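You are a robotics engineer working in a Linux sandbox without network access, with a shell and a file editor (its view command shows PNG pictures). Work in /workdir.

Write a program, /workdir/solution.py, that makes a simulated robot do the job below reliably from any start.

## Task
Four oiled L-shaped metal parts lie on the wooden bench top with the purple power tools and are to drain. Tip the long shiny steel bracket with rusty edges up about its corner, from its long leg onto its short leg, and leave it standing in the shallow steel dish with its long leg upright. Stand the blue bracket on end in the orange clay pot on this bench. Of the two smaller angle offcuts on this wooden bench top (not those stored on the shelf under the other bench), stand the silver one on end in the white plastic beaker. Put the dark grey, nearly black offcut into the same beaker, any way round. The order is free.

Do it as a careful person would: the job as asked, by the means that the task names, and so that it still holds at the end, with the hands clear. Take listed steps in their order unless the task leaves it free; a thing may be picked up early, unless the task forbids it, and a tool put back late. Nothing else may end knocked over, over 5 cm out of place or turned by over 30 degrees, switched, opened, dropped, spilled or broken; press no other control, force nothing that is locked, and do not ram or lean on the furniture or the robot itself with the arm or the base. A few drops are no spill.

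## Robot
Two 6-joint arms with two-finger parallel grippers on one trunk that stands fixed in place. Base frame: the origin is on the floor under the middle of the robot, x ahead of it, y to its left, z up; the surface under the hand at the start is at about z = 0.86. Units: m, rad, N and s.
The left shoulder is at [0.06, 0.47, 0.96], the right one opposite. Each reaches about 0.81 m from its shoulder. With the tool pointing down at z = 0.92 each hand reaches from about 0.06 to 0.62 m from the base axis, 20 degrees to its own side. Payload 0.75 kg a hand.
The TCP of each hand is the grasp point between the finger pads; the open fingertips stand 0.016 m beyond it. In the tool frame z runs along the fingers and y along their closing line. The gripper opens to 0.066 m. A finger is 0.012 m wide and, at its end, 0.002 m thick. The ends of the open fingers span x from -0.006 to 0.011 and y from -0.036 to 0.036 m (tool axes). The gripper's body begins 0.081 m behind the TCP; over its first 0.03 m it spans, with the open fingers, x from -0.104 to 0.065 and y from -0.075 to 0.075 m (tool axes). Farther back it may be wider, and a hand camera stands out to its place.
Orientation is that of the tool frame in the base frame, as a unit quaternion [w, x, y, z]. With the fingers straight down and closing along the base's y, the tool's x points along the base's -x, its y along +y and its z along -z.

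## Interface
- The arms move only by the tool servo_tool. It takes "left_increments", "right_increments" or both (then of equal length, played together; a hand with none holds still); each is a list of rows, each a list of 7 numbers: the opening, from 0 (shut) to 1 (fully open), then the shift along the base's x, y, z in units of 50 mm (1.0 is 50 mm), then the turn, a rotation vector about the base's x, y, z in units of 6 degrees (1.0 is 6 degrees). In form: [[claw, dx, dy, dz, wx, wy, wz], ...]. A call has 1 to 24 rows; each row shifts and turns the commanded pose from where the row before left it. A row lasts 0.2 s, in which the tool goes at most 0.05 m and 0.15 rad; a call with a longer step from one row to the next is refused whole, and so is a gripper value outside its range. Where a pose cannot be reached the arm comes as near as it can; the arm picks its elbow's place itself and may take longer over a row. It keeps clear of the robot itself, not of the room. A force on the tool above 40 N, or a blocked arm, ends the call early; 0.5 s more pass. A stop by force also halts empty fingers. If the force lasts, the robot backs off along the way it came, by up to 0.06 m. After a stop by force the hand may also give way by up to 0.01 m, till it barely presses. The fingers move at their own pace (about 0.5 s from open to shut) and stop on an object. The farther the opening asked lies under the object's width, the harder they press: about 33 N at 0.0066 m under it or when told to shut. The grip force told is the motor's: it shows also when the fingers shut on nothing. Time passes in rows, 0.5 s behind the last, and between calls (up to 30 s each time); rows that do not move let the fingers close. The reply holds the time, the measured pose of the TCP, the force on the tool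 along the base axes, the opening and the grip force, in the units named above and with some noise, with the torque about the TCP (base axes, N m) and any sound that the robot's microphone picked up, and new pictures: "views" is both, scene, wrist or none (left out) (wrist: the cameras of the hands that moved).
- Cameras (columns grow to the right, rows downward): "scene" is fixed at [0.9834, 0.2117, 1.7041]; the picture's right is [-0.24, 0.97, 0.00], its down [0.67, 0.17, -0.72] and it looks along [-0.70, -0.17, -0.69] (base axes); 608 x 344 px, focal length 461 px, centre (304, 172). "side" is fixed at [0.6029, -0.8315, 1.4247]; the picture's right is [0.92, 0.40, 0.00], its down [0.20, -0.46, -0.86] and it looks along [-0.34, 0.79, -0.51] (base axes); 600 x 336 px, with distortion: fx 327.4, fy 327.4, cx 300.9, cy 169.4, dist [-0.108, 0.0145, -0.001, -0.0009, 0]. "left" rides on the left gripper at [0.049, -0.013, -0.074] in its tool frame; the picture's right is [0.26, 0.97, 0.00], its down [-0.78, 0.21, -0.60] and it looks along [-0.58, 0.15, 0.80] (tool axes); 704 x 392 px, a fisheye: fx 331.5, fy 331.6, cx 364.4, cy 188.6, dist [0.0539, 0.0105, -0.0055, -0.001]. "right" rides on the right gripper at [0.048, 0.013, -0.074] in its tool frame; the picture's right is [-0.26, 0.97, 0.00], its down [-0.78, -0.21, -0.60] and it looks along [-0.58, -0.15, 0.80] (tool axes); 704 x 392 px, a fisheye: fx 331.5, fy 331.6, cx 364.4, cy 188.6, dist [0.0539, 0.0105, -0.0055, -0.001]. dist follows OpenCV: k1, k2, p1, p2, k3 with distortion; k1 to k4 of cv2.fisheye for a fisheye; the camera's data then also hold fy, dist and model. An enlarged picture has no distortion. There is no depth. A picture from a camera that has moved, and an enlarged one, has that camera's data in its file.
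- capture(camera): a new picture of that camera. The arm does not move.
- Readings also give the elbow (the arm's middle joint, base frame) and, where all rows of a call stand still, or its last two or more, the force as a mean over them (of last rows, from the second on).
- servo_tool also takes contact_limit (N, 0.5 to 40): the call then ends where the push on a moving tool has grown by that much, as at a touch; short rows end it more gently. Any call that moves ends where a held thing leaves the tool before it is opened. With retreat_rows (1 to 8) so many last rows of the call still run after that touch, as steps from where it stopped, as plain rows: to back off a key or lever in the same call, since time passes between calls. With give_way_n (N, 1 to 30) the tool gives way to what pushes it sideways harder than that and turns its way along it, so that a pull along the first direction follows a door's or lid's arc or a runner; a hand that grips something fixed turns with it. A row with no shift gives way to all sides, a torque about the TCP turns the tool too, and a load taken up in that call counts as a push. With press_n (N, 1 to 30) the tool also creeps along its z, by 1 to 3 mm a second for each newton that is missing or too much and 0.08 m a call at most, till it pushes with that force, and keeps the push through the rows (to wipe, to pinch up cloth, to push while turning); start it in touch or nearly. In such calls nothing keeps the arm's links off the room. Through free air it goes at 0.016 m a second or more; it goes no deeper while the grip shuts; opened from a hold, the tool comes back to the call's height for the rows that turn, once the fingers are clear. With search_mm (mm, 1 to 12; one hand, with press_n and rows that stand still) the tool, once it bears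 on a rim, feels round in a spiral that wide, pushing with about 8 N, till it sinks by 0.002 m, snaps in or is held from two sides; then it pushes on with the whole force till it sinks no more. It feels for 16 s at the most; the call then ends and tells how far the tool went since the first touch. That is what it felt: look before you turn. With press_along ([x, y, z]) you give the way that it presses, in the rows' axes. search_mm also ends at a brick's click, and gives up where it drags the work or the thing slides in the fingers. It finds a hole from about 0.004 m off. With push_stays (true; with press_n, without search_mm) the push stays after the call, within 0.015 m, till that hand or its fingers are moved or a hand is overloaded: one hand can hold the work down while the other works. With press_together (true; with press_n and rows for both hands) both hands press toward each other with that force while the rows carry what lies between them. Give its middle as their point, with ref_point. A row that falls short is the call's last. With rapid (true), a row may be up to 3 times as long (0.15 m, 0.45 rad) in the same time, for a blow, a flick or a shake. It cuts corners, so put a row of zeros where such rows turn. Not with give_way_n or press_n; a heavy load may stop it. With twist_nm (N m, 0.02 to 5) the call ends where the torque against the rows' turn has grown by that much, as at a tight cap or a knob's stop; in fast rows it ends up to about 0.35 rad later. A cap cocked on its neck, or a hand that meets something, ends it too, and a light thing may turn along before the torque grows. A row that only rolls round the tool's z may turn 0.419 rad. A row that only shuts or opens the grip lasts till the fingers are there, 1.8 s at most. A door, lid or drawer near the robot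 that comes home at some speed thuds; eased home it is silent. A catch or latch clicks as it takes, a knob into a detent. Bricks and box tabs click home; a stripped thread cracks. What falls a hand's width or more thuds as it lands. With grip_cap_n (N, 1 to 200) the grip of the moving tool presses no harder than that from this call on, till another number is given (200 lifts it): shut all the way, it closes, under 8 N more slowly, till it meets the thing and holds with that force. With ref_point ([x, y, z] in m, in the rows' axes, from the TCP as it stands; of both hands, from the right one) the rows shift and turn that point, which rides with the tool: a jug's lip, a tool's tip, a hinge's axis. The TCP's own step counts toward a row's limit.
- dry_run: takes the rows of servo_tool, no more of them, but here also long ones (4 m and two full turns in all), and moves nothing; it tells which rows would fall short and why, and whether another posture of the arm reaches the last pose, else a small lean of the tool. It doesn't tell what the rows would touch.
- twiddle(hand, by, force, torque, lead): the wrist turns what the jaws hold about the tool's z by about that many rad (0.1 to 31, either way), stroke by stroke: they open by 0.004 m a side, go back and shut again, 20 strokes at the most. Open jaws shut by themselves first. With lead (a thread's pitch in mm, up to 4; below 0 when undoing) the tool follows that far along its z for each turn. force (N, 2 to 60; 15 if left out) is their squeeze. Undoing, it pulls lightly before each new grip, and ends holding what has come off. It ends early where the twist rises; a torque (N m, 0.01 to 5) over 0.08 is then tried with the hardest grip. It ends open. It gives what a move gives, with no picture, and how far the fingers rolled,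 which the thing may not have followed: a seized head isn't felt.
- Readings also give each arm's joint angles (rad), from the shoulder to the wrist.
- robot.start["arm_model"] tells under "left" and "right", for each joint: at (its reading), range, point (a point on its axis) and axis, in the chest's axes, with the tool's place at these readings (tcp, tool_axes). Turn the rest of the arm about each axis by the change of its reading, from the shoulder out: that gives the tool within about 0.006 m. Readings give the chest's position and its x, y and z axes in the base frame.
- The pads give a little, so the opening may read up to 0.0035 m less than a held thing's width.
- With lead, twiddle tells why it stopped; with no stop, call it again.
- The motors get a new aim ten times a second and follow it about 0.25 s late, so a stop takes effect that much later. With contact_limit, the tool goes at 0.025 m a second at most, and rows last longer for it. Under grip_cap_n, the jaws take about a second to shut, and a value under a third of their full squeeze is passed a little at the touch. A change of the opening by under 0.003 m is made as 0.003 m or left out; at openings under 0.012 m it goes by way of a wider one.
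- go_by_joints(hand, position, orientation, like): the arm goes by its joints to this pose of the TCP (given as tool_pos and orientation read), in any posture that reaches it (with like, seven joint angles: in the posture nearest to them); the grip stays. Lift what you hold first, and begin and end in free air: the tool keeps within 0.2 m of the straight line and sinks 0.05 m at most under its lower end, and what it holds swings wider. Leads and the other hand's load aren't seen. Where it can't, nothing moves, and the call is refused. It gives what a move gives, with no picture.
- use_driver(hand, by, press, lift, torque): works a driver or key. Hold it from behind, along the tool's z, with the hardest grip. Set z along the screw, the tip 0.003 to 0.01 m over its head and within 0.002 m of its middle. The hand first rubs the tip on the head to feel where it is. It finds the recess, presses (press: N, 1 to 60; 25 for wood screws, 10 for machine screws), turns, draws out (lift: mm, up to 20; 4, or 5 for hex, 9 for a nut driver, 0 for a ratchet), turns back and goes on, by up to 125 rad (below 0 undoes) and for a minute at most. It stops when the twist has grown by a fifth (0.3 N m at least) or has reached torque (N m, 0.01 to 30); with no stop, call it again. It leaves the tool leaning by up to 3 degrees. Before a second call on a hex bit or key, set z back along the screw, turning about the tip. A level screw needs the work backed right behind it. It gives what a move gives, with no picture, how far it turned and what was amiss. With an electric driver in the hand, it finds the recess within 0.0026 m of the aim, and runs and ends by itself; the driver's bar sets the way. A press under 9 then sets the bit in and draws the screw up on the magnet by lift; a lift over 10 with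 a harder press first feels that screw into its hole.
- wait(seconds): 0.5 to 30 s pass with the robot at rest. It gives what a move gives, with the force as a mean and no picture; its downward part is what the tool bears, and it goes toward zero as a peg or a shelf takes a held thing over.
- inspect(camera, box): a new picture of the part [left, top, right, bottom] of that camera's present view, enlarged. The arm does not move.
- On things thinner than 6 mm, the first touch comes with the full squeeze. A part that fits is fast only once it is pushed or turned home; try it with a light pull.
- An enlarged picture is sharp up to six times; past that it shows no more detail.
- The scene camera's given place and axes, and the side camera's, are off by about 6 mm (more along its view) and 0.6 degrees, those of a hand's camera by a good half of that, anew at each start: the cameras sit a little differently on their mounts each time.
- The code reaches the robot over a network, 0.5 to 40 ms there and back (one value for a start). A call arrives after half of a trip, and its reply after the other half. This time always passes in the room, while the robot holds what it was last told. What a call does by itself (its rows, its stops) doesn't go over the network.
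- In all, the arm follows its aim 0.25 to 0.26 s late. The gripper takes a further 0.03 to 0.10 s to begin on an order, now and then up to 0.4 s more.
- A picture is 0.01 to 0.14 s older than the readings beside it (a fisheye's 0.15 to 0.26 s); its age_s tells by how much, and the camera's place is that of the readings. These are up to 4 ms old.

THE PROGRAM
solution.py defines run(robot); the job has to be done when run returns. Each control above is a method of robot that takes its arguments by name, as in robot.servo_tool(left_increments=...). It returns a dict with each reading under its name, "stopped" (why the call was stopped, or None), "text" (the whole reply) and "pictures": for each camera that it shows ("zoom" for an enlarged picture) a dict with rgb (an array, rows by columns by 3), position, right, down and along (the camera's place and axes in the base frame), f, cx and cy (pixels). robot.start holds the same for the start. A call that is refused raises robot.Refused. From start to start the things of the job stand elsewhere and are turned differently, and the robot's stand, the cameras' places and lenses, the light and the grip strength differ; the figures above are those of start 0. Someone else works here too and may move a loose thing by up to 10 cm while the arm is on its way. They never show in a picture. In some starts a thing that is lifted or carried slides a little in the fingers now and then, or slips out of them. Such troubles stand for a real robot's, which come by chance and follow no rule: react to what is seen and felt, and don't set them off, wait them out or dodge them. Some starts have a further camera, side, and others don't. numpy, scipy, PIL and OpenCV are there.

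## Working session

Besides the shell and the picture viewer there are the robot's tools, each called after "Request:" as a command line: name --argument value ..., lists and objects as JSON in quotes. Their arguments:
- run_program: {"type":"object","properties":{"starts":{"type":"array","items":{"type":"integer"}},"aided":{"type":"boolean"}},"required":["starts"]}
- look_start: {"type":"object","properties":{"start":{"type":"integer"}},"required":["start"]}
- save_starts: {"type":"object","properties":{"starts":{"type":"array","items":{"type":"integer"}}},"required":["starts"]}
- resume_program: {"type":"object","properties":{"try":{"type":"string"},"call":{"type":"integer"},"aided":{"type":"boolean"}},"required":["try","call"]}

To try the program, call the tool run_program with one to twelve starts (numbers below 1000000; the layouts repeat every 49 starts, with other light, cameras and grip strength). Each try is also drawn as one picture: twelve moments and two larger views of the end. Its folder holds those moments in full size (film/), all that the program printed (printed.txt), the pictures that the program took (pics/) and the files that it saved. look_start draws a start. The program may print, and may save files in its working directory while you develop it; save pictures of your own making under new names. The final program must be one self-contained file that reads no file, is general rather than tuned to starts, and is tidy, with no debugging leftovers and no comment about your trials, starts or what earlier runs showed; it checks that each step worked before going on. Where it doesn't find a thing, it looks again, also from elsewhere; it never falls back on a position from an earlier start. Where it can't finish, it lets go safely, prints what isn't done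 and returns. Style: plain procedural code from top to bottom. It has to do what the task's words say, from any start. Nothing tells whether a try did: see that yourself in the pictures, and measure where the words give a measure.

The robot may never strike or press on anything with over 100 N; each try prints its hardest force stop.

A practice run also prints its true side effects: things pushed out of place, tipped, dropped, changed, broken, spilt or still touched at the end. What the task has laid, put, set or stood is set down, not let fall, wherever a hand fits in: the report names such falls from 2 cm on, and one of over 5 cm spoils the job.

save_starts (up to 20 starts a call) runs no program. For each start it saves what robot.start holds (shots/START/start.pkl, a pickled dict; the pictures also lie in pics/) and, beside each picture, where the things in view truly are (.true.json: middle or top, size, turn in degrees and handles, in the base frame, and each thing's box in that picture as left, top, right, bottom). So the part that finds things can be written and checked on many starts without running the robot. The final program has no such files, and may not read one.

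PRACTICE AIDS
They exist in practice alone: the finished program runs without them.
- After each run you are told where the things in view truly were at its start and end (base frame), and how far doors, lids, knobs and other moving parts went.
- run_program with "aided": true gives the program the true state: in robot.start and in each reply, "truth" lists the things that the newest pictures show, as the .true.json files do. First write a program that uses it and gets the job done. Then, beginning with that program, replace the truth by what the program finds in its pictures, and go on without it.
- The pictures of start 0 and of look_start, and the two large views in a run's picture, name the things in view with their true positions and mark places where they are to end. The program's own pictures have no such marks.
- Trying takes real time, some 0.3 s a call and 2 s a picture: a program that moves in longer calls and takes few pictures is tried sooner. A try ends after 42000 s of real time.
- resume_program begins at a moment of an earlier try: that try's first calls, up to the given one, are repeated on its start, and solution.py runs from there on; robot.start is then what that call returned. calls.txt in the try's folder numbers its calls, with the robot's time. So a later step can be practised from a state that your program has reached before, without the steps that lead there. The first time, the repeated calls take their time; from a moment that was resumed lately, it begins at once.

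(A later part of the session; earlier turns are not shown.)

```bash
cd /workdir; cat src/3_sight.py
```

```text
# ---------------------------------------------------------------- pictures

def new_view(w, camera, picture):
    """A picture with its camera's data and, for each colour, how well each pixel has it."""
    image = cv2.GaussianBlur(picture["rgb"].astype(np.float32), (0, 0), 0.7)
    logs = np.log(image + 8)
    red, yellow, light = logs[..., 0] - logs[..., 1], logs[..., 1] - logs[..., 2], logs.mean(-1)
    wood = (red > 0.12) & (red < 0.45) & (yellow > 0.28) & (yellow < 0.7) & (light > 4.2)
    light = light - (np.median(light[wood]) if wood.sum() > 500 else 5.0)
    plain = ramp(red, -0.25, -0.13) * ramp(yellow, -0.2, -0.1)
    colours = {
        "grey": plain * ramp(red + yellow, 0.42, 0.2) * ramp(light, -0.8, -0.45),
        "dark": plain * np.maximum(ramp(red + yellow, 0.65, 0.4) * ramp(light, -0.15, -0.45),
                                   ramp(red + yellow, 0.38, 0.24) * ramp(light, 0.18, -0.06)),
        "blue": ramp(red, -0.06, -0.18) * ramp(yellow, -0.05, -0.15),
        "clay": ramp(red, 0.35, 0.55) * ramp(yellow, 0.0, 0.15),
        "purple": ramp(red, 0.1, 0.25) * ramp(yellow, -0.08, -0.2),
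        "pale": ramp(light, 0.08, 0.28) * ramp(yellow, 0.12, 0.22),
    }
    colours["steel"] = np.maximum(colours["grey"], colours["clay"])
    axes = Rotation.from_matrix(np.array([picture[k] for k in ("right", "down", "along")]).T)
    frame, joints = pose(axes.as_matrix(), picture["position"]), None
    if camera in HANDS:
        frame, joints = inv(read_tool(w, camera)) @ frame, read_joints(w, camera)
    return Record(camera=camera, picture=picture, image=image, colours=colours, frame=frame,
                  joints=joints, drift=None, arms=None)


def camera_at(w, view, x=None):
    x = (w.x if x is None else x).copy()
    frame = twist(x[..., SLOT[view.camera]], view.frame[:3, 3]) @ view.frame
    if view.drift is not None:
        x[..., SLOT[view.camera + " drift"]] = view.drift
    return tool_at(w, view.camera, view.joints, x) @ frame if view.camera in HANDS else frame


def project(picture, points):
    """The pixels of points that are given in the camera's frame."""
    radius, depth = np.hypot(points[..., 0], points[..., 1]) + 1e-12, points[..., 2]
    angle, k = np.arctan2(radius, depth), picture.get("dist")
    if picture.get("model") == "fisheye":
        reach = angle * np.polyval([k[3], k[2], k[1], k[0], 1], angle ** 2)
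    else:
        reach = np.tan(np.minimum(angle, 1.2))
        if k is not None:
            reach = reach * np.polyval([k[4], k[1], k[0], 1], reach ** 2)
    flat = points[..., :2] * np.where(angle < 1.3, reach / radius, 1e3 / radius)[..., None]
    focal = (picture["f"], picture.get("fy", picture["f"]))
    return flat * focal + (picture["cx"] - 0.5, picture["cy"] - 0.5)


def in_picture(picture, pixels, border=4):
    size = np.array(picture["rgb"].shape[1::-1])
    return ((pixels > border) & (pixels < size - 1 - border)).all(-1)


def sample(image, pixels):
    return cv2.remap(image, pixels.astype(np.float32), None, cv2.INTER_LINEAR)


def hidden(w, view, eye, places, points):
    """Which points the robot and the things at these places hide from a view's eye."""
    if view.arms is None:
        view.arms = [solid for hand in HANDS for solid in arm_solids(w, hand)]
    out = behind_blocks(view.arms, eye, points, 0.0015 if view.camera in HANDS else 0.004)
    solids = []
    for name, frame in places.items():
        if name in CUPS:
            out |= behind_wall(name, apply(inv(frame), eye), apply(inv(frame), points))
        else:
            solids += part_blocks(name, frame) if name in PARTS else blocks(OUTFIT, frame)
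    return out | behind_blocks(solids, eye, points, 0.001) if solids else out


# ---------------------------------------------------------------- outlines

def prism_edges(front, back, step):
    """Points on the edges of a prism: place, direction, and for the two faces that meet
    there the outward normal and the direction into the face."""
    rows, count = [], len(front)
    cap = unit(np.cross(front, np.roll(front, -1, 0)).sum(0))
    cap *= np.sign(cap @ (front[0] - back[0]))
    spin = np.sign(np.cross(front, np.roll(front, -1, 0)).sum(0) @ cap)
    along, deep = unit(np.roll(front, -1, 0) - front), unit(back - front)
    sides = spin * unit(np.cross(deep, along))
    for i in range(count):
        j = (i + 1) % count
        inward = spin * np.cross(cap, along[i])
        for start, end, faces in (
                (front[i], back[i], (sides[i], along[i], sides[i - 1], -along[i - 1])),
                (front[i], front[j], (sides[i], deep[i], cap, inward)),
                (back[i], back[j], (sides[i], -deep[i], -cap, inward))):
            n = max(1, round(norm(end - start) / step))
            rows += [(start + (end - start) * (k + 0.5) / n, (end - start) / n, *faces) for k in range(n)]
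    return np.array(rows)


def part_edges(name):
    a, b, width, t = PARTS[name]
    profile = np.array([(0, 0, 0), (a, 0, 0), (a, 0, t), (t, 0, t), (t, 0, b), (0, 0, b)])
    return prism_edges(profile - (0, width / 2, 0), profile + (0, width / 2, 0), 0.003)


def finger_outline(opening):
    """The edges of the open fingers' inner faces, as their own camera sees them."""
    corners = np.array([(-0.0113, 0.0021, -0.015), (-0.0019, 0, 0.0165),
                        (0.0083, 0, 0.0165), (0.0183, 0.0021, -0.015)]) + (0, opening / 2, 0)
    rows = []
    for start, end, count in zip(corners, corners[1:], (16, 8, 16)):
        points = np.linspace(start, end, count + 2)[1:-1]
        rows += [(point, points[1] - points[0], corners.mean(0) + (0, 0.01, 0) - point) for point in points]
    return np.vstack([rows, np.multiply(rows, (1, -1, 1))])


def barrel_edges():
    circle = np.roll(turn(2, np.arange(16) * np.pi / 8)[..., 0], 1, axis=1)
    return np.vstack([prism_edges(apply(frame, front * circle - (half[0], 0, 0)),
                                  apply(frame, 0.028 * circle + (half[0], 0, 0)), 0.006)
                      for (frame, half, _), front in zip(blocks(BARRELS), (0.025, 0.028))])


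def batten_edges():
    middle, half, _, _ = BATTEN
    top = middle + np.array([(-1, -1, 1), (1, -1, 1), (1, 1, 1), (-1, 1, 1)]) * half
    return prism_edges(top, top - 1e-4 * UP, 0.005)


EDGES = {name: part_edges(name) for name in PARTS}
EDGES.update(purple=barrel_edges(), pale=batten_edges())
STEP = 1e-5


def prism_outline(edges, eye, counted=True):
    """Place, direction and inward direction of each edge point, and whether it lies between
    a (counted) face that the eye sees and one that it doesn't."""
    first, second = ((((eye - edges[:, :1]) * edges[:, [2, 4]]).sum(2) > 0) & counted).T
    inward = np.where(first[:, None], edges[:, 3], edges[:, 5])
    return np.stack([edges[:, 0], edges[:, 1], inward], 1), first != second


def part_outline(name, colour, eye, up):
    """The outline of the faces that show a colour, and that of the part's other faces: bare metal
    mirrors the wood, unless it faces upward or mirrors a leg that does. The steel bracket is
    bare on its inner faces only; the others have the colour of clay."""
    edges, solids = EDGES[name], part_blocks(name)
    points, normals = edges[:, 0], edges[:, [2, 4]]
    inner = np.isclose((normals * edges[:, :1]).sum(2), PARTS[name][3])
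    faces = inner ^ (colour == "clay") if name == "steel" else True
    lit = (normals @ up > 0.4) | (inner & (max(up[0], up[2]) > 0.7)) | (colour in ("blue", "clay"))
    lit_rows, lit_rim = prism_outline(edges, eye, faces & lit)
    rows, rim = prism_outline(edges, eye)
    backed = behind_blocks(solids, 2 * points - eye, points, -0.0002)
    keep = ~behind_blocks(solids, eye, points, -0.0002) & ~(backed & rim)
    return lit_rows[lit_rim & keep], rows[rim & keep & prism_outline(edges, eye, faces & ~lit)[1]]


def cup_outline(name, eye, step=0.004):
    """The rim, the sides and the near half of the foot."""
    def ring(radius, z, angles, inward):
        out = turn(2, angles)[..., 0]
        return np.stack([radius * out + z * UP, step * np.cross(UP, out), inward * UP - out], 1)

    profile, facing = CUPS[name].profile, np.arctan2(eye[1], eye[0])
    rows = [ring(*profile[-1], np.arange(0, 2 * np.pi, step / profile[-1][0]), 0)]
    for (r0, z0), (r1, z1) in zip(profile, profile[1:]):
        slope = (r1 - r0) / (z1 - z0)
        cosine = (r0 + slope * (eye[2] - z0)) / norm(eye[:2])
        if abs(cosine) >= 1 or name == "dish" or z1 - z0 < step:
            continue
        half = np.arccos(cosine)
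        if z0 == 0:
            rows.append(ring(r0, 0, facing + np.arange(-half, half, step / r0), 1))
        for out in turn(2, [facing - half, facing + half])[..., 0]:
            rows.append([((r0 + slope * (z - z0)) * out + z * UP, step * (slope * out + UP), -out)
                         for z in np.arange(z0 + step, z1 - step / 2, step)])
    return np.vstack(rows)


def outline_rows(w, name, colour, eye, up):
    """The outline that has a thing's colour inside it, and the one that may have any."""
    if name in PARTS:
        return part_outline(name, colour, eye, up)
    if name in CUPS:
        rows = cup_outline(name, eye)
    elif name in HANDS:
        rows = finger_outline(w.reply[name + "_width"])
    else:
        rows, rim = prism_outline(EDGES[colour], eye)
        if colour == "pale":
            rim &= ~behind_blocks(blocks(OUTFIT[1:]), eye, rows[:, 0], 0.0)
        rows = rows[rim]
    return rows, rows[:0]


def outline(w, view, name, colour, cameras, frames, others):
    """The outline that a thing (or a hand's fingertips) should show in a view: pixels, outward
    normals, weights, and how the pixels move with each unknown. The cameras and frames are
    the present ones, followed by those after a small step in each unknown."""
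    frame = inv(cameras[0]) @ frames[0]
    rows, mirrors = outline_rows(w, name, colour, inv(frame)[:3, 3], frames[0, 2, :3])
    rows, coloured = np.vstack([rows, mirrors]), np.arange(len(rows) + len(mirrors)) < len(rows)
    pixels = project(view.picture, apply(frame, rows[:, 0]))
    keep = coloured | (cdist(pixels, pixels[coloured]).min(1, initial=9) > 4)
    keep &= in_picture(view.picture, pixels)
    if name in COLOUR and keep.any():
        keep &= ~hidden(w, view, cameras[0, :3, 3], others, apply(frames[0], rows[:, 0]))
    if keep.sum() < 3:
        return None
    rows, points, pixels, coloured = rows[keep], rows[keep, 0], pixels[keep], coloured[keep]
    nearby = project(view.picture, apply(frame, points[:, None] + STEP * np.eye(3)))
    slope = np.swapaxes(nearby - pixels[:, None], 1, 2) / STEP
    tangent, inward = (np.einsum("nij,nj->ni", slope, rows[:, k]) for k in (1, 2))
    normals = unit(tangent)[:, ::-1] * (1, -1)
    normals *= -np.sign((normals * inward).sum(1))[:, None]
    change, about = (inv(cameras[1:] @ frame) @ frames[1:] - np.eye(4)) / STEP, middle_of(name)
    motion = np.vstack([(change[:, :3, 3] + change[:, :3, :3] @ about).T,
                        change[:, 2, 1], change[:, 0, 2], change[:, 1, 0]])
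    flow = np.concatenate([slope, np.cross((points - about)[:, None], slope)], -1)
    trust = np.where(coloured, 1, 0.4)
    return Record(view=view, pixels=pixels, normals=normals, flow=flow, motion=motion,
                  weight=trust * np.minimum(norm(tangent, axis=1) / 4, 1), coloured=coloured,
                  length=trust * norm(rows[:, 1], axis=1), colour=view.colours[colour])


def outlines(w, views, names):
    steps = w.x + STEP * np.vstack([np.zeros(len(w.x)), np.eye(len(w.x))])
    places = {name: where(w, name) for name in w.things}
    cameras = [camera_at(w, view, steps) for view in views]
    found = []
    for name in names:
        frames, others = where(w, name, steps), without(places, name)
        colours = TWO_COLOURS.get(name, [COLOUR.get(name, "dark")])
        found += [outline(w, view, name, colour, camera, frames, others)
                  for view, camera in zip(views, cameras) for colour in colours
                  if name in (view.camera, *COLOUR)]
    return [line for line in found if line]


def nearest_edges(line, radius):
    """For each outline point, how far along its normal the best edge lies, and how good it is."""
    offsets = np.arange(-radius - 3, radius + 3.1, 0.5)
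    pixels = line.pixels[:, None] + line.normals[:, None] * offsets[:, None]
    tangent = (line.normals[:, ::-1] * (1, -1))[:, None]
    values = sum(sample(line.view.image, pixels + k * tangent) for k in (-1.5, 0, 1.5)) / 3
    slope = norm(values[:, 2:] - values[:, :-2], axis=2)
    before, here, after = slope[:, 4:-6], slope[:, 5:-5], slope[:, 6:-4]
    colour = sample(line.colour, pixels)
    inside = np.max([colour[:, k:k - 12] for k in (1, 2, 3, 4)], 0)
    inside = np.maximum(inside, 0.6 * ~line.coloured[:, None])
    outside, offsets = np.mean([colour[:, k:k - 12] for k in (9, 10, 11)], 0), offsets[6:-6]
    quality = here / (here + 12) * (0.15 + inside) * (1 - 0.6 * outside) * (here >= before) * (here > after)
    best = np.arange(len(quality)), (quality * np.exp(-0.5 * (offsets / radius) ** 2)).argmax(1)
    bend = np.minimum(before[best] - 2 * here[best] + after[best], -1e-6)
    return offsets[best[1]] + np.clip(0.25 * (before[best] - after[best]) / bend, -0.5, 0.5), quality[best]


def support(w, views, *names):
    """How much of the things' outline is in sight (m), and what share of it the pictures show."""
    seen = shown = 0.0
    for line in outlines(w, views, names):
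        offset, quality = nearest_edges(line, 3)
        seen += line.length.sum()
        shown += (line.length * ramp(quality, 0.05, 0.35) * ramp(np.abs(offset), 2.5, 1.0)).sum()
    return seen, shown / max(seen, 1e-6)


# ---------------------------------------------------------------- fitting

def align(w, views, names, mean):
    """Try errors for those that lay the outlines on their colours: at random and ever finer,
    then along each direction in which the outlines can still slide."""
    values, vectors = np.linalg.eigh(w.cov)
    root = vectors * np.sqrt(np.maximum(values, 0))
    best = np.linalg.lstsq(root, w.x - mean, rcond=1e-6)[0]
    for scale in (1.2, 0.6, 0.3, 0.15, 0.0, 0.0):
        lines = outlines(w, views, names)
        flows = [line.flow[::2] @ (line.motion @ root) for line in lines]
        across = [np.einsum("ni,nij->nj", line.normals[::2], flow) for line, flow in zip(lines, flows)]
        strength, directions = np.linalg.eigh(sum((a.T @ a / len(a) for a in across), np.zeros_like(root)))
        directions = directions[:, strength > 1].T
        if not len(directions):
            return
        steps = (scale * w.random.standard_normal((600, len(directions))) if scale
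                 else np.kron(np.linspace(-2.5, 2.5, 41)[:, None], np.eye(len(directions))))
        steps = np.vstack([np.zeros(len(directions)), steps]) @ directions
        score = -0.25 * ((best + steps) ** 2).sum(1)
        for line, flow in zip(lines, flows):
            moved = line.pixels[::2, None] + np.swapaxes(flow @ steps.T, 1, 2)
            gap = np.clip(0.4 * scale * np.sqrt((flow ** 2).sum(-1).mean()), 2, 8)
            soft, out = cv2.GaussianBlur(line.colour, (0, 0), gap * 0.7), gap * line.normals[::2, None]
            score += line.weight[::2] @ (sample(soft, moved - out) - sample(soft, moved + out))
        best = best + steps[score.argmax()]
        w.x = mean + root @ best


def refine(w, views, names, mean, radii=(6, 4, 3, 2, 2)):
    """Pull the outlines onto the edges in the pictures. Gives the new covariance."""
    floor = np.diag([0.0004 ** 2] * 3 + [(0.3 * DEG) ** 2] * 3)
    cov = w.cov
    for radius in radii:
        edges = [(line, *nearest_edges(line, radius)) for line in outlines(w, views, names)]
        start = w.x
        for _ in range(3):
            information, pull = np.zeros_like(w.cov), np.zeros_like(w.x)
            for line, offset, quality in edges:
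                slope = np.einsum("ni,nij->nj", line.normals, line.flow)
                miss = offset - slope @ (line.motion @ (w.x - start))
                weight = line.weight * quality * (quality > 0.1) / (1 + (miss / (0.4 * radius)) ** 2) ** 2
                normal = (slope.T * weight) @ slope
                soften = line.motion.T @ inv(np.eye(6) + normal @ floor)
                information += soften @ normal @ line.motion
                pull += soften @ ((slope.T * weight) @ offset + normal @ line.motion @ (start - mean))
            cov = np.linalg.solve(np.eye(len(mean)) + w.cov @ information, w.cov)
            w.x = mean + cov @ pull
    return (cov + cov.T) / 2


def resting_poses(name):
    """The rotations in which a thing can rest on the bench, the usual one first."""
    if name not in PARTS:
        return [np.eye(3)]
    roof = turn(1, np.pi - np.arctan2(PARTS[name][1], PARTS[name][0]))
    others = [turn(0, np.pi / 2), turn(0, -np.pi / 2), turn(1, -np.pi / 2)]
    return [np.eye(3), roof] + (others if name in BRACKETS else others[:1])


def levelled(name, frame):
    """The pose of rest on the top that is nearest to a part's pose."""
    up = max((frame[:3, :3] @ rotation[2] for rotation in resting_poses(name)), key=lambda up: up[2])
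    tilt = unit(np.cross(up, UP)) * np.arccos(min(up[2], 1))
    level = twist(np.append(np.zeros(3), tilt), apply(frame, middle_of(name))) @ frame
    return raised(level, -height_of(name, level))


def template(name, rotation):
    """A thing's pose at rest about the origin, points of its colour, and points around it."""
    if name == "bench":
        inside, ring = [], []
        for frame, half, _ in blocks(BARRELS):
            along = np.linspace(0.008 - half[0], half[0] - 0.008, 8)
            inside.append(apply(frame, grid(along, [-0.015, 0.015], [0.0])))
            ring += [apply(frame, grid(along, [-0.042, 0.042], [0.0])),
                     apply(frame, grid([-half[0] - 0.025, half[0] + 0.025], [-0.015, 0, 0.015], [0.0]))]
        return np.eye(4), np.vstack(inside), np.vstack(ring)
    if name in CUPS:
        (r0, _), (r1, height) = CUPS[name].profile[0], CUPS[name].profile[-1]
        circle = turn(2, np.arange(16) * np.pi / 8)[..., 0]
        rim = height * UP
        inside = [0.8 * r0 * circle + 0.01 * UP, (r1 - 0.006) * circle + rim, 0.5 * r1 * circle + rim]
        return np.eye(4), np.vstack(inside), np.vstack([(r1 + 0.01) * circle + rim, (r1 + 0.005) * circle])
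    points = block_points(part_blocks(name), 0.01) @ rotation.T
    frame = pose(rotation, -np.append((points.min(0) + points.max(0))[:2] / 2, points[:, 2].min()))
    solids = part_blocks(name, frame)
    inside = block_points([(f, np.maximum(half - 0.005, 0), 0) for f, half, _ in solids], 0.012)
    ring = grid(np.arange(-0.11, 0.111, 0.01), np.arange(-0.11, 0.111, 0.01), [0.0])
    shadow = np.min([block_distance(solids, ring + z * UP) for z in np.arange(0, 0.05, 0.004)], 0)
    return frame, inside, ring[np.abs(shadow - 0.012) < 0.0055]


def on_bench(w, points, margin):
    local = apply(inv(where(w, "bench")), points)[..., :2]
    return ((local > np.add(FREE_TOP[0], margin)) & (local < np.subtract(FREE_TOP[1], margin))).all(-1)


def has_room(w, name, frame):
    """Whether a thing could be there: on the top, and not inside another."""
    if name == "bench":
        return True
    points = apply(frame, PART_POINTS[name] if name in PARTS else template(name, None)[1])
    others = obstacles(w, None, [name] + [part for part in PARTS if GOAL[part] == name])
    gaps = np.min([distance(others, np.stack([points, points * (1, 1, 0) + (BENCH_Z + 0.002) * UP], 1))]
                  + [norm(points[:, :2] - cup[:2, 3], axis=1) - 0.035 for _, cup in others.cups], 0)
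    return on_bench(w, points.mean(0), 0.0) and (gaps < 0.004).mean() < 0.12


def is_propped(w, name, frame):
    """Whether a part lies askew so, with one end or side on something."""
    points = apply(frame, PART_POINTS[name])
    gaps = distance(obstacles(w, None, [name]), points[:, None])
    return (on_bench(w, points.mean(0), 0.0) and -0.006 < height_of(name, frame) < 0.045
            and gaps.min() < 0.012 and (gaps < -0.004).mean() < 0.1
            and shifted(frame, levelled(name, frame), name) > 0.008)


def shifted(before, after, name):
    """How far the farthest point of a part has gone between two poses."""
    return norm(apply(before, PART_POINTS[name]) - apply(after, PART_POINTS[name]), axis=1).max()


def end_for_end(name, frame):
    return twist(np.append(np.zeros(3), np.pi * UP), apply(frame, middle_of(name))) @ frame


def colour_map(w, views, name, points):
    """How well the views that reach each point of a grid show a thing's colour there."""
    others = without({other: where(w, other) for other in w.things}, name)
    total, weights, rough = 0.1, 0.3, points[1::3, 1::3]
    for view in views:
        camera = camera_at(w, view)
        pixels = project(view.picture, apply(inv(camera), points))
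        clear = ~hidden(w, view, camera[:3, 3], others, rough.reshape(-1, 3))
        weight = cv2.resize(np.float32(clear.reshape(rough.shape[:2])), pixels.shape[1::-1])
        weight *= in_picture(view.picture, pixels)
        total = total + weight * sample(view.colours[COLOUR[name]], pixels)
        weights = weights + weight
    return total / weights


def likely_poses(w, views, name, rotations, possible, count):
    """Slide a thing's template over the top and give the poses at which its colour fits best."""
    cell, pad, low, high = 0.004, 80, (0.12, -0.76), (0.86, 0.76)
    if name != "bench":
        low, high = np.add(FREE_TOP, where(w, "bench")[:2, 3]) + [[-0.06], [0.06]]
    xs, ys = np.arange(low[0], high[0], cell), np.arange(low[1], high[1], cell)
    cells = grid(xs, ys, [BENCH_Z]).reshape(len(xs), len(ys), 3)
    layers, peaks, within = {}, [], name == "bench" or on_bench(w, cells, 0.0)

    def mean_at(points):
        steps = np.round(points / (cell, cell, 0.01)).astype(int) + (pad, pad, 0)
        for level in set(steps[:, 2]) - set(layers):
            layer = colour_map(w, views, name, cells + 0.01 * level * UP)
            layers[level] = np.pad(layer, pad, mode="edge")
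        return sum(layers[k][i:i + len(xs), j:j + len(ys)] for i, j, k in steps) / len(steps)

    for rotation in rotations:
        frame, inside, ring = template(name, rotation)
        for spin in turn(2, np.arange(0, 360, 7.5 if name in PARTS else 360) * DEG):
            score = np.float32(mean_at(inside @ spin.T) - 0.7 * mean_at(ring @ spin.T))
            tops = (score == cv2.dilate(score, np.ones((9, 9)))) & (score > 0.1) & within
            scores, places = score[tops], cells[tops]
            peaks += [(scores[k], pose(spin, places[k]) @ frame) for k in np.argsort(-scores)[:4]]
    chosen, corners, needed = [], np.vstack([middle_of(name), 0.05 * np.eye(3)]), 0.0
    for score, frame in sorted(peaks, key=lambda peak: -peak[0]):
        if len(chosen) >= count or score < needed:
            break
        gaps = norm(apply(np.reshape(chosen, (-1, 4, 4)), corners) - apply(frame, corners), axis=2)
        crowded = (gaps[:, 0] < 0.06).sum() >= max(6, 0.6 * count)
        if not crowded and gaps.max(1).min(initial=1) > 0.03 and possible(w, name, frame):
            chosen += [frame] + [end_for_end(name, frame)] * (name in PARTS)
            needed = max(needed, 0.45 * score)
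    return chosen


def remembered(w):
    return w.x.copy(), w.cov.copy(), dict(w.things)


def can_rest(w, name, frame):
    """Whether a part's lowest point is at a height at which its cup or the top can bear it."""
    return -0.005 < height_of(name, frame) < CUPS[GOAL[name]].seat + 0.008


def try_poses(w, views, name, frames, spread, needed, hand=None, possible=None):
    """Fit a thing from each of these poses (in the tool's frame, if a hand holds it). Gives the
    best possible fit that shows the needed share of its outline and beats the present pose."""
    def evidence():
        seen, share = support(w, views, name)
        return seen * (share - (0.2 if hand else 0.35)), share

    kept, winner = (w.x, w.cov, w.things), None
    best = max(1.1 * evidence()[0] + 0.02 if name in w.things else 0, 0.01 if hand else 0.04)
    for frame in frames:
        w.x, w.cov, w.things = kept[0].copy(), kept[1].copy(), dict(kept[2])
        set_thing(w, name, frame, spread, hand)
        mean = w.x.copy()
        align(w, views, [name], mean)
        refine(w, views, [name], mean, (4, 3, 2))
        (score, share), frame = evidence(), where(w, name)
        if score > best and share > needed and (hand or possible(w, name, frame)):
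            best, winner = score, inv(where(w, hand)) @ frame if hand else frame
    w.x, w.cov, w.things = kept
    return winner


def search(w, views, name, rotations, needed=0.45):
    """Look all over the top for a thing that rests in one of these rotations."""
    frames = likely_poses(w, views, name, rotations, has_room, 10 if name in PARTS else 4)
    spread = SQUARE if name == "bench" else LYING
    return try_poses(w, views, name, frames, spread, needed, possible=has_room)


def search_propped(w, views, name):
    """Look all over the top for a part that has fallen with one end or side onto something."""
    angles = np.arange(-30, 31, 15) * DEG
    tilts = rotation_of(grid(angles, angles, [0.0]))
    rotations = [tilt @ rotation for rotation in resting_poses(name) for tilt in tilts]
    frames = likely_poses(w, views, name, rotations, is_propped, 60)
    return try_poses(w, views, name, frames, ASKEW, 0.55, possible=is_propped)


def search_cup(w, views, name, frame, needed):
    """Look for a part that stood so in its cup and may have tipped."""
    return try_poses(w, views, name, leaning_poses(name, frame), LOOSE, needed, possible=can_rest)


def swivelled_poses(frame):
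    """The poses to which a held part may have turned between the fingers."""
    return twist(np.outer(np.arange(-84, 85, 14) * DEG, (0, 0, 0, 0, 1, 0)), FINGERTIP) @ frame


def leaning_poses(name, frame):
    """The poses to which a part that stood so in its cup may have tipped."""
    corners = apply(frame, block_points(part_blocks(name), 1))
    foot = corners[corners[:, 2] < corners[:, 2].min() + 0.02]
    heading = np.arctan2(frame[1, 2], frame[0, 2])
    count, angles = (4, (25, 60, 80)) if name == "steel" else (6, (12, 24))
    return [frame] + [twist(np.append(np.zeros(3), angle * DEG * np.cross(UP, ahead)),
                            foot[(foot @ ahead - foot[:, 2]).argmax()]) @ frame
                      for ahead in turn(2, heading + np.arange(count) * 2 * np.pi / count)[..., 0]
                      for angle in angles]


def update(w, views, names):
    """Fit the named things and the cameras to new pictures, and keep the result. A background
    of a thing's own colour can mislead the alignment, so the edges are also tried alone."""
    mean, fits = w.x.copy(), []
    for aligned in ([name for name in names if name not in contents(w, "beaker")], []):
        w.x = mean.copy()
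        align(w, views, aligned, mean)
        cov = refine(w, views, names, mean)
        seen, share = support(w, views, *names)
        fits.append((seen * (share - 0.35) + 0.03 * bool(aligned), w.x, cov))
    _, w.x, w.cov = max(fits, key=lambda fit: fit[0])
    for name, thing in w.things.items():
        frame = twist(w.x[SLOT[name]], thing.about) @ thing.frame
        w.things[name] = Record(frame=frame, hand=thing.hand,
                                about=thing.about if thing.hand else apply(frame, middle_of(name)))
        w.x[SLOT[name]] = 0


def fit_fingers(w, view):
    """Learn how a hand's camera sits on its mount from where it sees the open fingers."""
    hand = view.camera
    for _ in range(3):
        if w.arms[hand].sighted or w.reply[hand + "_width"] < 0.06:
            return
        kept = remembered(w)
        update(w, [view], [hand])
        w.arms[hand].sighted = support(w, [view], hand)[1] > 0.65
        if not w.arms[hand].sighted:
            w.x, w.cov, w.things = kept
```

```bash
cd /workdir; cat src/4_plan.py
```

```text
# ---------------------------------------------------------------- clearance and reach

def tool_spheres():
    """The gripper as spheres (x, y, z, radius), and points on one finger."""
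    spheres = []
    for frame, half, _ in blocks(GRIPPER):
        radius = half.min()
        points = block_points([(frame, half - radius, 0)], 1.3 * radius)
        spheres.append(np.column_stack([points, np.full(len(points), 1.2 * radius + 0.002)]))
    finger = []
    for z in (0.0165, 0.011, 0.005, -0.002, -0.010, -0.019, -0.030, -0.042, -0.056, -0.070):
        x0, x1, y0, y1 = finger_section(z)
        finger.append(grid([x0, x1] if z > 0 else [x0, (x0 + x1) / 2, x1], [y0, y1], [z]))
    return np.vstack(spheres), np.vstack(finger)


BODY, FINGER_POINTS = tool_spheres()
PART_POINTS = {name: block_points(part_blocks(name), 0.011) for name in PARTS}
PART_POINTS = {name: points[np.unique(np.round(points / 0.006), axis=0, return_index=True)[1]]
               for name, points in PART_POINTS.items()}


def obstacles(w, hand, but=()):
    """The boxes and the cups that a hand has to keep clear of."""
    solids = blocks(OUTFIT, where(w, "bench")) + blocks(STAND)
    for other in HANDS:
        if hand and other != hand:
            solids += [(frame, half, rounding + 0.02) for frame, half, rounding in arm_solids(w, other)]
    names = [name for name in w.things if name not in but and not w.things[name].hand]
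    solids += [solid for name in names if name in PARTS for solid in part_blocks(name, where(w, name))]
    return Record(solids=solids, cups=[(name, where(w, name)) for name in names if name in CUPS])


def distance(room, points, radii=0.0):
    """For each set of points, how near it comes to an obstacle (up to 4 cm)."""
    low, high = points.min(-2) - np.max(radii) - 0.04, points.max(-2) + np.max(radii) + 0.04
    best = np.full(len(points), 0.04)
    for solid in room.solids:
        reach = np.abs(solid[0][:3, :3]) @ solid[1] + solid[2]
        near = ((low < solid[0][:3, 3] + reach) & (high > solid[0][:3, 3] - reach)).all(-1)
        if near.any():
            best[near] = np.minimum(best[near], (block_distance([solid], points[near]) - radii).min(-1))
    for name, frame in room.cups:
        near = ((low < frame[:3, 3] + (0.06, 0.06, 0.14)) & (high > frame[:3, 3] - 0.06)).all(-1)
        if near.any():
            best[near] = np.minimum(best[near], (wall_distance(name, frame, points[near]) - radii).min(-1))
    return best


def hand_clearance(room, hand, tools, opening):
    finger = FINGER_POINTS + (0, opening / 2, 0)
    fingers, body = apply(tools, np.vstack([finger, finger * (1, -1, 1)])), apply(tools, BODY[:, :3])
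    wrist, elbow = apply(tools, (0, 0, -WRIST)), forward(hand, inverse(hand, tools))[1]
    forearm = wrist[:, None] + (elbow - wrist)[:, None] * np.linspace(0, 0.7, 6)[:, None]
    return np.min([distance(room, fingers), distance(room, body, BODY[:, 3]), distance(room, forearm, 0.042),
                   (body[..., 2] - BODY[:, 3]).min(-1) - BENCH_Z + 0.003,
                   np.where(fingers[..., 2].min(-1) < BENCH_Z - 0.006, -1, 1)], 0)


def tightness(clearance):
    """The cost of a narrow gap."""
    return np.where(clearance < 0.002, np.inf, 8 * ramp(clearance, 0.016, 0) ** 3)


def strain(joints):
    """The cost of being near a joint's limit, a straight wrist or a stretched arm."""
    margin = np.minimum(joints - JOINT_LOW, JOINT_HIGH - joints)
    cost = 1.5 * (ramp(margin, 0.25, 0) ** 2).sum(-1) + 3 * ramp(joints[..., 2], STRETCHED, 0.6)
    return np.where(margin.min(-1) < 0, np.inf, cost)


def sequence_costs(w, room, hand, sequences, opening):
    """The cost of each row of tool poses that the arm is to pass through in turn."""
    joints = joints_for(w, hand, sequences)
    costs = strain(joints).max(-1)
    costs[np.abs(np.diff(joints, axis=1)).max((1, 2), initial=0) > 1.2] = np.inf
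    for failed in w.arms[hand].failed:
        costs += 1.5 * (np.abs(joints - failed).max(-1) < 0.15).any(-1)
    clearance = np.full(len(costs), 0.04)
    for k in range(sequences.shape[1]):
        live = np.isfinite(costs) & (clearance >= 0.002)
        if live.any():
            clearance[live] = np.minimum(clearance[live], hand_clearance(room, hand, sequences[live, k], opening))
    return costs + tightness(clearance)


def in_hand_view(points):
    """Whether a hand's camera sees points that are given in the tool's frame."""
    ray = points - HAND_CAMERA
    angle = np.arctan2(-ray[..., 0], ray[..., 2])
    return (angle > 9 * DEG) & (angle < 65 * DEG)


# ---------------------------------------------------------------- grips and placings

def foot_frame(name, gripped):
    """A frame in the middle of the end that a part will stand on, with z toward the grip."""
    _, b, width, _ = PARTS[name]
    if name in BRACKETS:
        return pose(turn(1, np.pi / 2), (0, 0, b / 2))
    end = np.sign(gripped[1])
    return pose(turn(0, -end * np.pi / 2), (0.013, -end * width / 2, 0.013))


def hover_height(cup):
    return CUPS[cup].profile[-1][1] - CUPS[cup].seat + (0.016 if cup == "dish" else 0.025)


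def release_opening(width):
    return min(width + (0.026 if width > 0.01 else 0.013), FULL_OPENING)


def withdrawn(tools):
    """Where the opened hand goes from a part that it has stood up."""
    return raised(tools @ pose(position=(0, 0, -0.03)), 0.025)


def stand_costs(w, hand, name, stood, grips, width):
    """The cost of standing a part in each of these poses in its cup's frame, with each grip."""
    cup, foot = GOAL[name], foot_frame(name, grips[0, :3, 3])
    parts, lift = where(w, cup) @ stood, hover_height(cup)
    room = obstacles(w, None, [name] + [cup] * (name in BRACKETS))
    fit = np.min([distance(room, apply(raised(parts, h), PART_POINTS[name])) for h in (0, lift / 2, lift)], 0)
    costs = tightness(fit + (0.004 if cup == "beaker" else 0))[:, None]
    costs = costs + 1.5 * ~in_hand_view(apply(inv(grips), foot[:3, 3]))
    good = np.isfinite(costs)
    if good.any():
        tools = (parts[:, None] @ grips)[good]
        sequences = np.stack([raised(tools, lift), raised(tools, lift / 2), tools, withdrawn(tools)], 1)
        costs[good] += sequence_costs(w, obstacles(w, None, [name]), hand, sequences, release_opening(width))
        costs[good] += 0.08 * np.abs(joints_for(w, hand, tools) - w.arms[hand].aim).sum(-1)
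    return costs


def placings(w, hand, name, grips, width):
    """For each grip on one end of a part, the cost of the best way to stand the part in its
    cup, and the part's pose there in the cup's frame."""
    cup = GOAL[name]
    offsets = 0.021 * turn(2, np.arange(8) * np.pi / 4)[..., 0] if cup == "beaker" else np.zeros((1, 3))
    feet = pose(turn(2, np.arange(0, 360, 10) * DEG)[:, None], offsets + CUPS[cup].seat * UP)
    stood = feet.reshape(-1, 4, 4) @ inv(foot_frame(name, grips[0, :3, 3]))
    costs = stand_costs(w, hand, name, stood, grips, width)
    return costs.min(0), stood[costs.argmin(0)]


def pinches(name, frame, for_standing):
    """Grips on the faces of a leg that points up, as the tool's poses in the part's frame,
    and their costs. To stand a part on end, it is taken at one end with the hand leaning."""
    tools, costs = [np.zeros((0, 4, 4))], [np.zeros(0)]
    for leg, normal in enumerate((2, 0)):
        for sign in (-1, 1) if abs(frame[2, normal]) < 0.25 else ():
            corners = apply(frame, block_points(part_blocks(name)[leg:leg + 1], 1))
            inward = sign * unit(np.cross(UP, frame[:3, normal]))
            length, deepest = np.ptp(corners @ inward), min(np.ptp(corners[:, 2]) - 0.009, 0.026)
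            if for_standing:
                lean, inset, short = grid(np.arange(15, 51, 5) * DEG, [0.015, 0.009], [0.0]).T
                along = inset - length / 2 + 0.012 * np.sin(lean)
                costs.append(0.7 * (inset < 0.01) + 1.5 * ramp(lean, 40 * DEG, 10 * DEG))
            else:
                lean, share, short = grid(np.arange(-50, 51, 5) * DEG, [-0.25, 0, 0.25], [0, 0.005, 0.01]).T
                along = share * length + 0.008 * np.sin(lean)
                costs.append(2 * np.abs(share) + lean ** 2 + 100 * short)
            points = corners.mean(0) + np.outer(along, inward)
            points[:, 2] = corners[:, 2].max() - deepest + short + 0.0055 * np.abs(np.sin(lean))
            tools.append(tool_pose(points, np.arctan2(inward[1], inward[0]), lean))
    return inv(frame) @ np.concatenate(tools), np.concatenate(costs)


def above(tools):
    """The pose from which a hand comes straight down onto a grip."""
    return raised(tools, np.maximum(BENCH_Z + 0.066 - apply(tools, FINGERTIP)[..., 2], 0.04))


def approach_costs(w, hand, name, frame, tools, width):
    """For each pose that grips a part that lies so, its cost and the opening to come down with."""
    room = obstacles(w, None, [name])
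    room.solids += part_blocks(name, frame)
    sequences = np.stack([tools, raised(tools, 0.02), above(tools)], 1)
    openings = width + np.array([0.022, 0.013] if width > 0.01 else [0.027, 0.017])
    costs = np.array([sequence_costs(w, room, hand, sequences, opening) for opening in openings])
    return costs.min(0), openings[costs.argmin(0)]


def tipping_holds(name, frame):
    """Where the fingers can close across a part near one end, so that it swivels between them:
    the point and the closing direction in the part's frame, the width there, and a cost."""
    a, _, width, t = PARTS[name]
    frame = levelled(name, frame)
    if name in BRACKETS:
        axis, across = ((0, 1, 0), width) if abs(frame[2, 1]) < 0.3 else ((0, 0, 1), t)
        return [((a - inset, 0, t / 2), axis, across, cost) for inset, cost in ((0.024, 0.0), (0.016, 0.8))]
    if frame[2, 0] < -0.5 and frame[2, 2] < -0.5:
        return [((a / 2, end * (width / 2 - 0.014), a / 2), unit(np.array([1, 0, -1])), a * np.sqrt(2), 0.0)
                for end in (-1, 1)]
    return []


def tipping_arc(name, frame, point, axis, slide, shares):
    """A part's poses as it is tipped upright about its far end, which may slide a little;
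    the angles by which it has turned then, and the direction in which it tips."""
    along, axis = frame[:3, :3] @ foot_frame(name, point)[:3, 2], unit(frame[:3, :3] @ axis * (1, 1, 0))
    ahead, corners = np.cross(axis, UP), apply(frame, block_points(part_blocks(name), 1))
    low = corners[corners[:, 2] < corners[:, 2].min() + 0.0015]
    total = np.arctan2(-along @ ahead, along[2])
    angles = np.asarray(shares) * total
    slid = slide * (np.sin(total - angles) - np.sin(total))
    six = np.hstack([np.outer(slid, ahead), np.outer(angles, axis)])
    return twist(six, low[(low @ ahead).argmax()]) @ frame, angles, ahead


def swivel_point(lean, on_top):
    """The point between the fingers about which a part swivels; for one that lies flat on
    the top, it is at the corner of the fingertips that touches the top."""
    return FINGERTIP + np.multiply.outer(on_top * np.tanh(lean / (8 * DEG)), (0.004, 0, 0)) \
        - (0, 0, 0.0025 if on_top else 0.007)


def tipping_tools(points, angles, ahead, facing, first, last, anchor=None):
    """The poses of the hand that tips a part, for stacks of first and last leans. The part
    swivels first, while its weight helps most; then the hand turns along with it."""
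    first, last = np.asarray(first)[..., None], np.asarray(last)[..., None]
    leans = last + facing * np.minimum(np.maximum(angles[-1] - angles, 0), facing * (first - last))
    if anchor is None:
        anchor = swivel_point(first, points[0, 2] < BENCH_Z + 0.012)
    return tool_pose(points, np.arctan2(facing * ahead[1], facing * ahead[0]), leans, anchor)


def best_tipping(w, hand, name, frame, placing_costs):
    """The best way to tip a part upright and to carry it so into its cup, or None."""
    leans, room, best = np.arange(-60, 61, 10) * DEG, obstacles(w, None, [name]), None
    for slide in (0.0, 0.04, 0.08):
        for point, axis, width, extra in tipping_holds(name, frame):
            if np.cross(foot_frame(name, point)[:3, 2], frame[2, :3]) @ axis < 0:
                axis = np.negative(axis)
            parts, angles, ahead = tipping_arc(name, frame, point, axis, slide, np.linspace(0, 1, 7))
            if abs(frame[2, :3] @ axis) > 0.25 or abs(height_of(name, parts[-1])) > 0.012:
                continue
            gaps = distance(room, apply(np.concatenate([parts[2:], raised(parts[-1:], 0.02)]), PART_POINTS[name]))
            overhang = not on_bench(w, apply(parts[-1], foot_frame(name, point)[:3, 3]), 0.005)
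            base = extra + tightness(gaps.min() - 0.004)
            base += 150 * slide + 6 * overhang if name == "steel" else 8 * slide + 1.5 * overhang
            points = apply(parts, point)
            for facing in (1, -1):
                if base >= (best.cost if best else np.inf):
                    break
                ends = tipping_tools(points, angles, ahead, facing, leans, leans)
                finish = placing_costs(inv(parts[-1]) @ ends[:, -1], width)
                start, openings = approach_costs(w, hand, name, frame, ends[:, 0], width)
                swivel = angles[-1] - facing * (leans[:, None] - leans)
                costs = base + start[:, None] + finish + (0.5 + 30 * slide) * swivel
                costs += 2 * ramp(swivel, 50 * DEG, 90 * DEG) ** 2
                costs += ramp(np.abs(leans), 40 * DEG, 60 * DEG) ** 2
                i, j = np.nonzero((costs < (best.cost if best else np.inf)) & (swivel > -5 * DEG)
                                  & (swivel < angles[-1] + DEG) & (np.abs(leans) < 51 * DEG)[:, None])
                if not len(i):
                    continue
                tools = tipping_tools(points, angles, ahead, facing, leans[i], leans[j])
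                sequences = np.concatenate([tools, raised(tools[:, -1:], 0.02)], 1)
                costs = costs[i, j] + sequence_costs(w, room, hand, sequences, width)
                k = costs.argmin()
                if costs[k] < (best.cost if best else np.inf):
                    best = Record(cost=costs[k], hand=hand, name=name, kind="tip", width=width,
                                  grip=inv(frame) @ tools[k, 0], opening=openings[i[k]], point=point, axis=axis,
                                  slide=slide, facing=facing, first=leans[i[k]], last=leans[j[k]])
    return best


def best_pick(w, hand, name, frame, known):
    """The best way for a hand to take a part that lies so and stand it in its cup, or None.
    The costs of placing are remembered in known."""
    def placing_costs(grips, width):
        key = (hand, name, *np.round(grips[0, :3, :3].ravel(), 1), *np.round(grips[0, :3, 3], 2))
        if key not in known:
            known[key] = placings(w, hand, name, grips, width)[0]
        return known[key]

    if max(norm(place[:2, 3] - SHOULDER[hand][:2]) for place in (frame, where(w, GOAL[name]))) > 0.82:
        return None
    if tipping_holds(name, frame):
        return best_tipping(w, hand, name, frame, placing_costs)
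    (grips, extra), width, best = pinches(name, levelled(name, frame), True), PARTS[name][3], None
    if not len(grips):
        return None
    costs, openings = approach_costs(w, hand, name, frame, frame @ grips, width)
    for k in np.argsort(costs + extra):
        if costs[k] + extra[k] + 0.8 >= (best.cost if best else np.inf):
            break
        cost = costs[k] + extra[k] + placing_costs(grips[k:k + 1], width)[0]
        if cost < (best.cost if best else np.inf):
            best = Record(cost=cost, hand=hand, name=name, kind="stand", width=width,
                          grip=grips[k], opening=openings[k])
    return best


def cheapest(plans):
    return min((plan for plan in plans if plan), key=lambda plan: plan.cost, default=None)


def free_spots(w, name, frame):
    """Poses like this one all over the bare top, with room around them, the nearest first."""
    (x0, y0), (x1, y1) = FREE_TOP
    x, y, yaw = grid(np.arange(x0 + 0.03, x1, 0.03), np.arange(y0 + 0.18, y1 - 0.05, 0.035), np.arange(-180, 180, 20) * DEG).T
    middle = apply(frame, middle_of(name)) * (1, 1, 0)
    places = apply(where(w, "bench"), np.column_stack([x, y, 0 * x])) * (1, 1, 0)
    spots = pose(turn(2, yaw), places) @ pose(position=-middle) @ frame
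    effort = 3 * norm(places - middle, axis=1) + 0.3 * np.abs(yaw)
    good = on_bench(w, apply(spots, block_points(part_blocks(name), 1)), 0.012).all(1) & (effort < 2)
    good[good] = distance(obstacles(w, None, [name]), apply(spots[good], PART_POINTS[name][::2])) > 0.022
    order = np.argsort(effort[good])
    return spots[good][order], effort[good][order]


def edge_grips(name, frame):
    """Grips across a bracket's long leg near its centre of mass, and their costs."""
    a, b, _, t = PARTS[name]
    offset, facing, lean = grid([-0.015, 0, 0.015, 0.03], [0, np.pi], np.arange(-45, 46, 9) * DEG).T
    points = apply(frame, np.outer(a * a / (2 * (a + b - t)) + offset, (1, 0, 0)) + (0, 0, t / 2))
    tools = tool_pose(points, np.arctan2(frame[1, 0], frame[0, 0]) + facing, lean,
                      swivel_point(lean, points[:, 2].max() < BENCH_Z + 0.012))
    return inv(frame) @ tools, 0.5 + 40 * np.abs(offset) + 2 * lean ** 2


def lifting_ways(w, name):
    """The best few ways for each hand to lift a part as it lies, as plans without a place."""
    frame, ways = where(w, name), []
    kinds = [(*pinches(name, levelled(name, frame), False), PARTS[name][3], 4 * (name == "steel"))]
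    if name in BRACKETS and abs(frame[2, 1]) < 0.3 and abs(frame[2, 0]) < 0.7:
        kinds.append((*edge_grips(name, frame), PARTS[name][2], 0))
    for grips, extra, width, more in kinds:
        for hand in HANDS if len(grips) else ():
            costs, openings = approach_costs(w, hand, name, frame, frame @ grips, width)
            costs += extra + more
            for _ in range(4):
                k = costs.argmin()
                if np.isfinite(costs[k]):
                    ways.append(Record(cost=costs[k], hand=hand, name=name, kind="shift",
                                       width=width, grip=grips[k], opening=openings[k]))
                costs[np.abs(grips - grips[k]).max((1, 2)) < 0.2] = np.inf
    return ways


def laying_strain(w, hand, tools):
    return strain(joints_for(w, hand, np.stack([tools, above(tools)]))).max(0)


def best_shift(w, name, known):
    """The best way to lay a part where a hand can take it better, or None."""
    ways, (spots, effort) = lifting_ways(w, name), free_spots(w, name, levelled(name, where(w, name)))
    if not ways or not len(spots):
        return None
    lay = np.array([way.cost + laying_strain(w, way.hand, spots @ way.grip) for way in ways])
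    order = np.argsort(effort + lay.min(0) + 1.5 * w.random.random(len(spots)))
    best = None
    for count, k in enumerate(order[:200]):
        if not np.isfinite(lay[:, k].min()) or (best and count > (25 if best.then < 3 else 70)):
            break
        then = cheapest(best_pick(w, hand, name, spots[k], known) for hand in HANDS)
        for j in np.argsort(lay[:, k])[:5] if then else ():
            way, cost = ways[j], ways[j].cost + then.cost + effort[k]
            if np.isfinite(lay[j, k]) and (not best or cost < best.cost):
                cost += approach_costs(w, way.hand, name, spots[k], spots[k:k + 1] @ way.grip, way.width)[0][0]
                if cost < (best.cost if best else np.inf):
                    best = Record(**{**vars(way), "cost": cost}, spot=spots[k], then=then.cost)
    return best


def spot_aside(w, plan):
    """The nearest place where the held part can be put down on the top, or None. A bracket that
    has been tipped would swivel if it were held level, so it is rather left standing."""
    hand, name, width = plan.hand, plan.name, plan.width
    wanted = 4 if plan.kind == "tip" else 0
    grip, here = grip_on(w, name), apply(where(w, name), middle_of(name))
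    best, spot = np.inf, None
    for rank, rotation in enumerate(resting_poses(name)):
        rest = pose(position=(*here[:2], BENCH_Z)) @ template(name, rotation)[0]
        spots, effort = free_spots(w, name, rest)
        if not len(spots):
            continue
        effort = effort + laying_strain(w, hand, spots @ grip) + 3 * (rank != wanted)
        for k in np.argsort(effort)[:40]:
            if effort[k] < best:
                cost = effort[k] + approach_costs(w, hand, name, spots[k], spots[k:k + 1] @ grip, width)[0][0]
                if cost < best:
                    best, spot = cost, spots[k]
    return spot


def bears_another(w, name, names):
    """Whether one of these parts has fallen onto the named one."""
    solids = part_blocks(name, where(w, name))
    return any(block_distance(solids, apply(where(w, other), PART_POINTS[other])).min() < 0.008
               and is_propped(w, other, where(w, other)) for other in names if other != name)


def next_plan(w, names):
    """What to do next: stand a part that is easy to take, or else lay one better."""
    known, free = {}, [name for name in names if not bears_another(w, name, names)]
    if 0 < len(free) < len(names) and (first := next_plan(w, free)):
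        return first
    best = cheapest(best_pick(w, hand, name, where(w, name), known) for name in names for hand in HANDS)
    if best and best.cost < 5:
        return best
    shift = cheapest(best_shift(w, name, known) for name in names)
    return shift if shift and (not best or shift.cost + 1.5 < best.cost) else best
```

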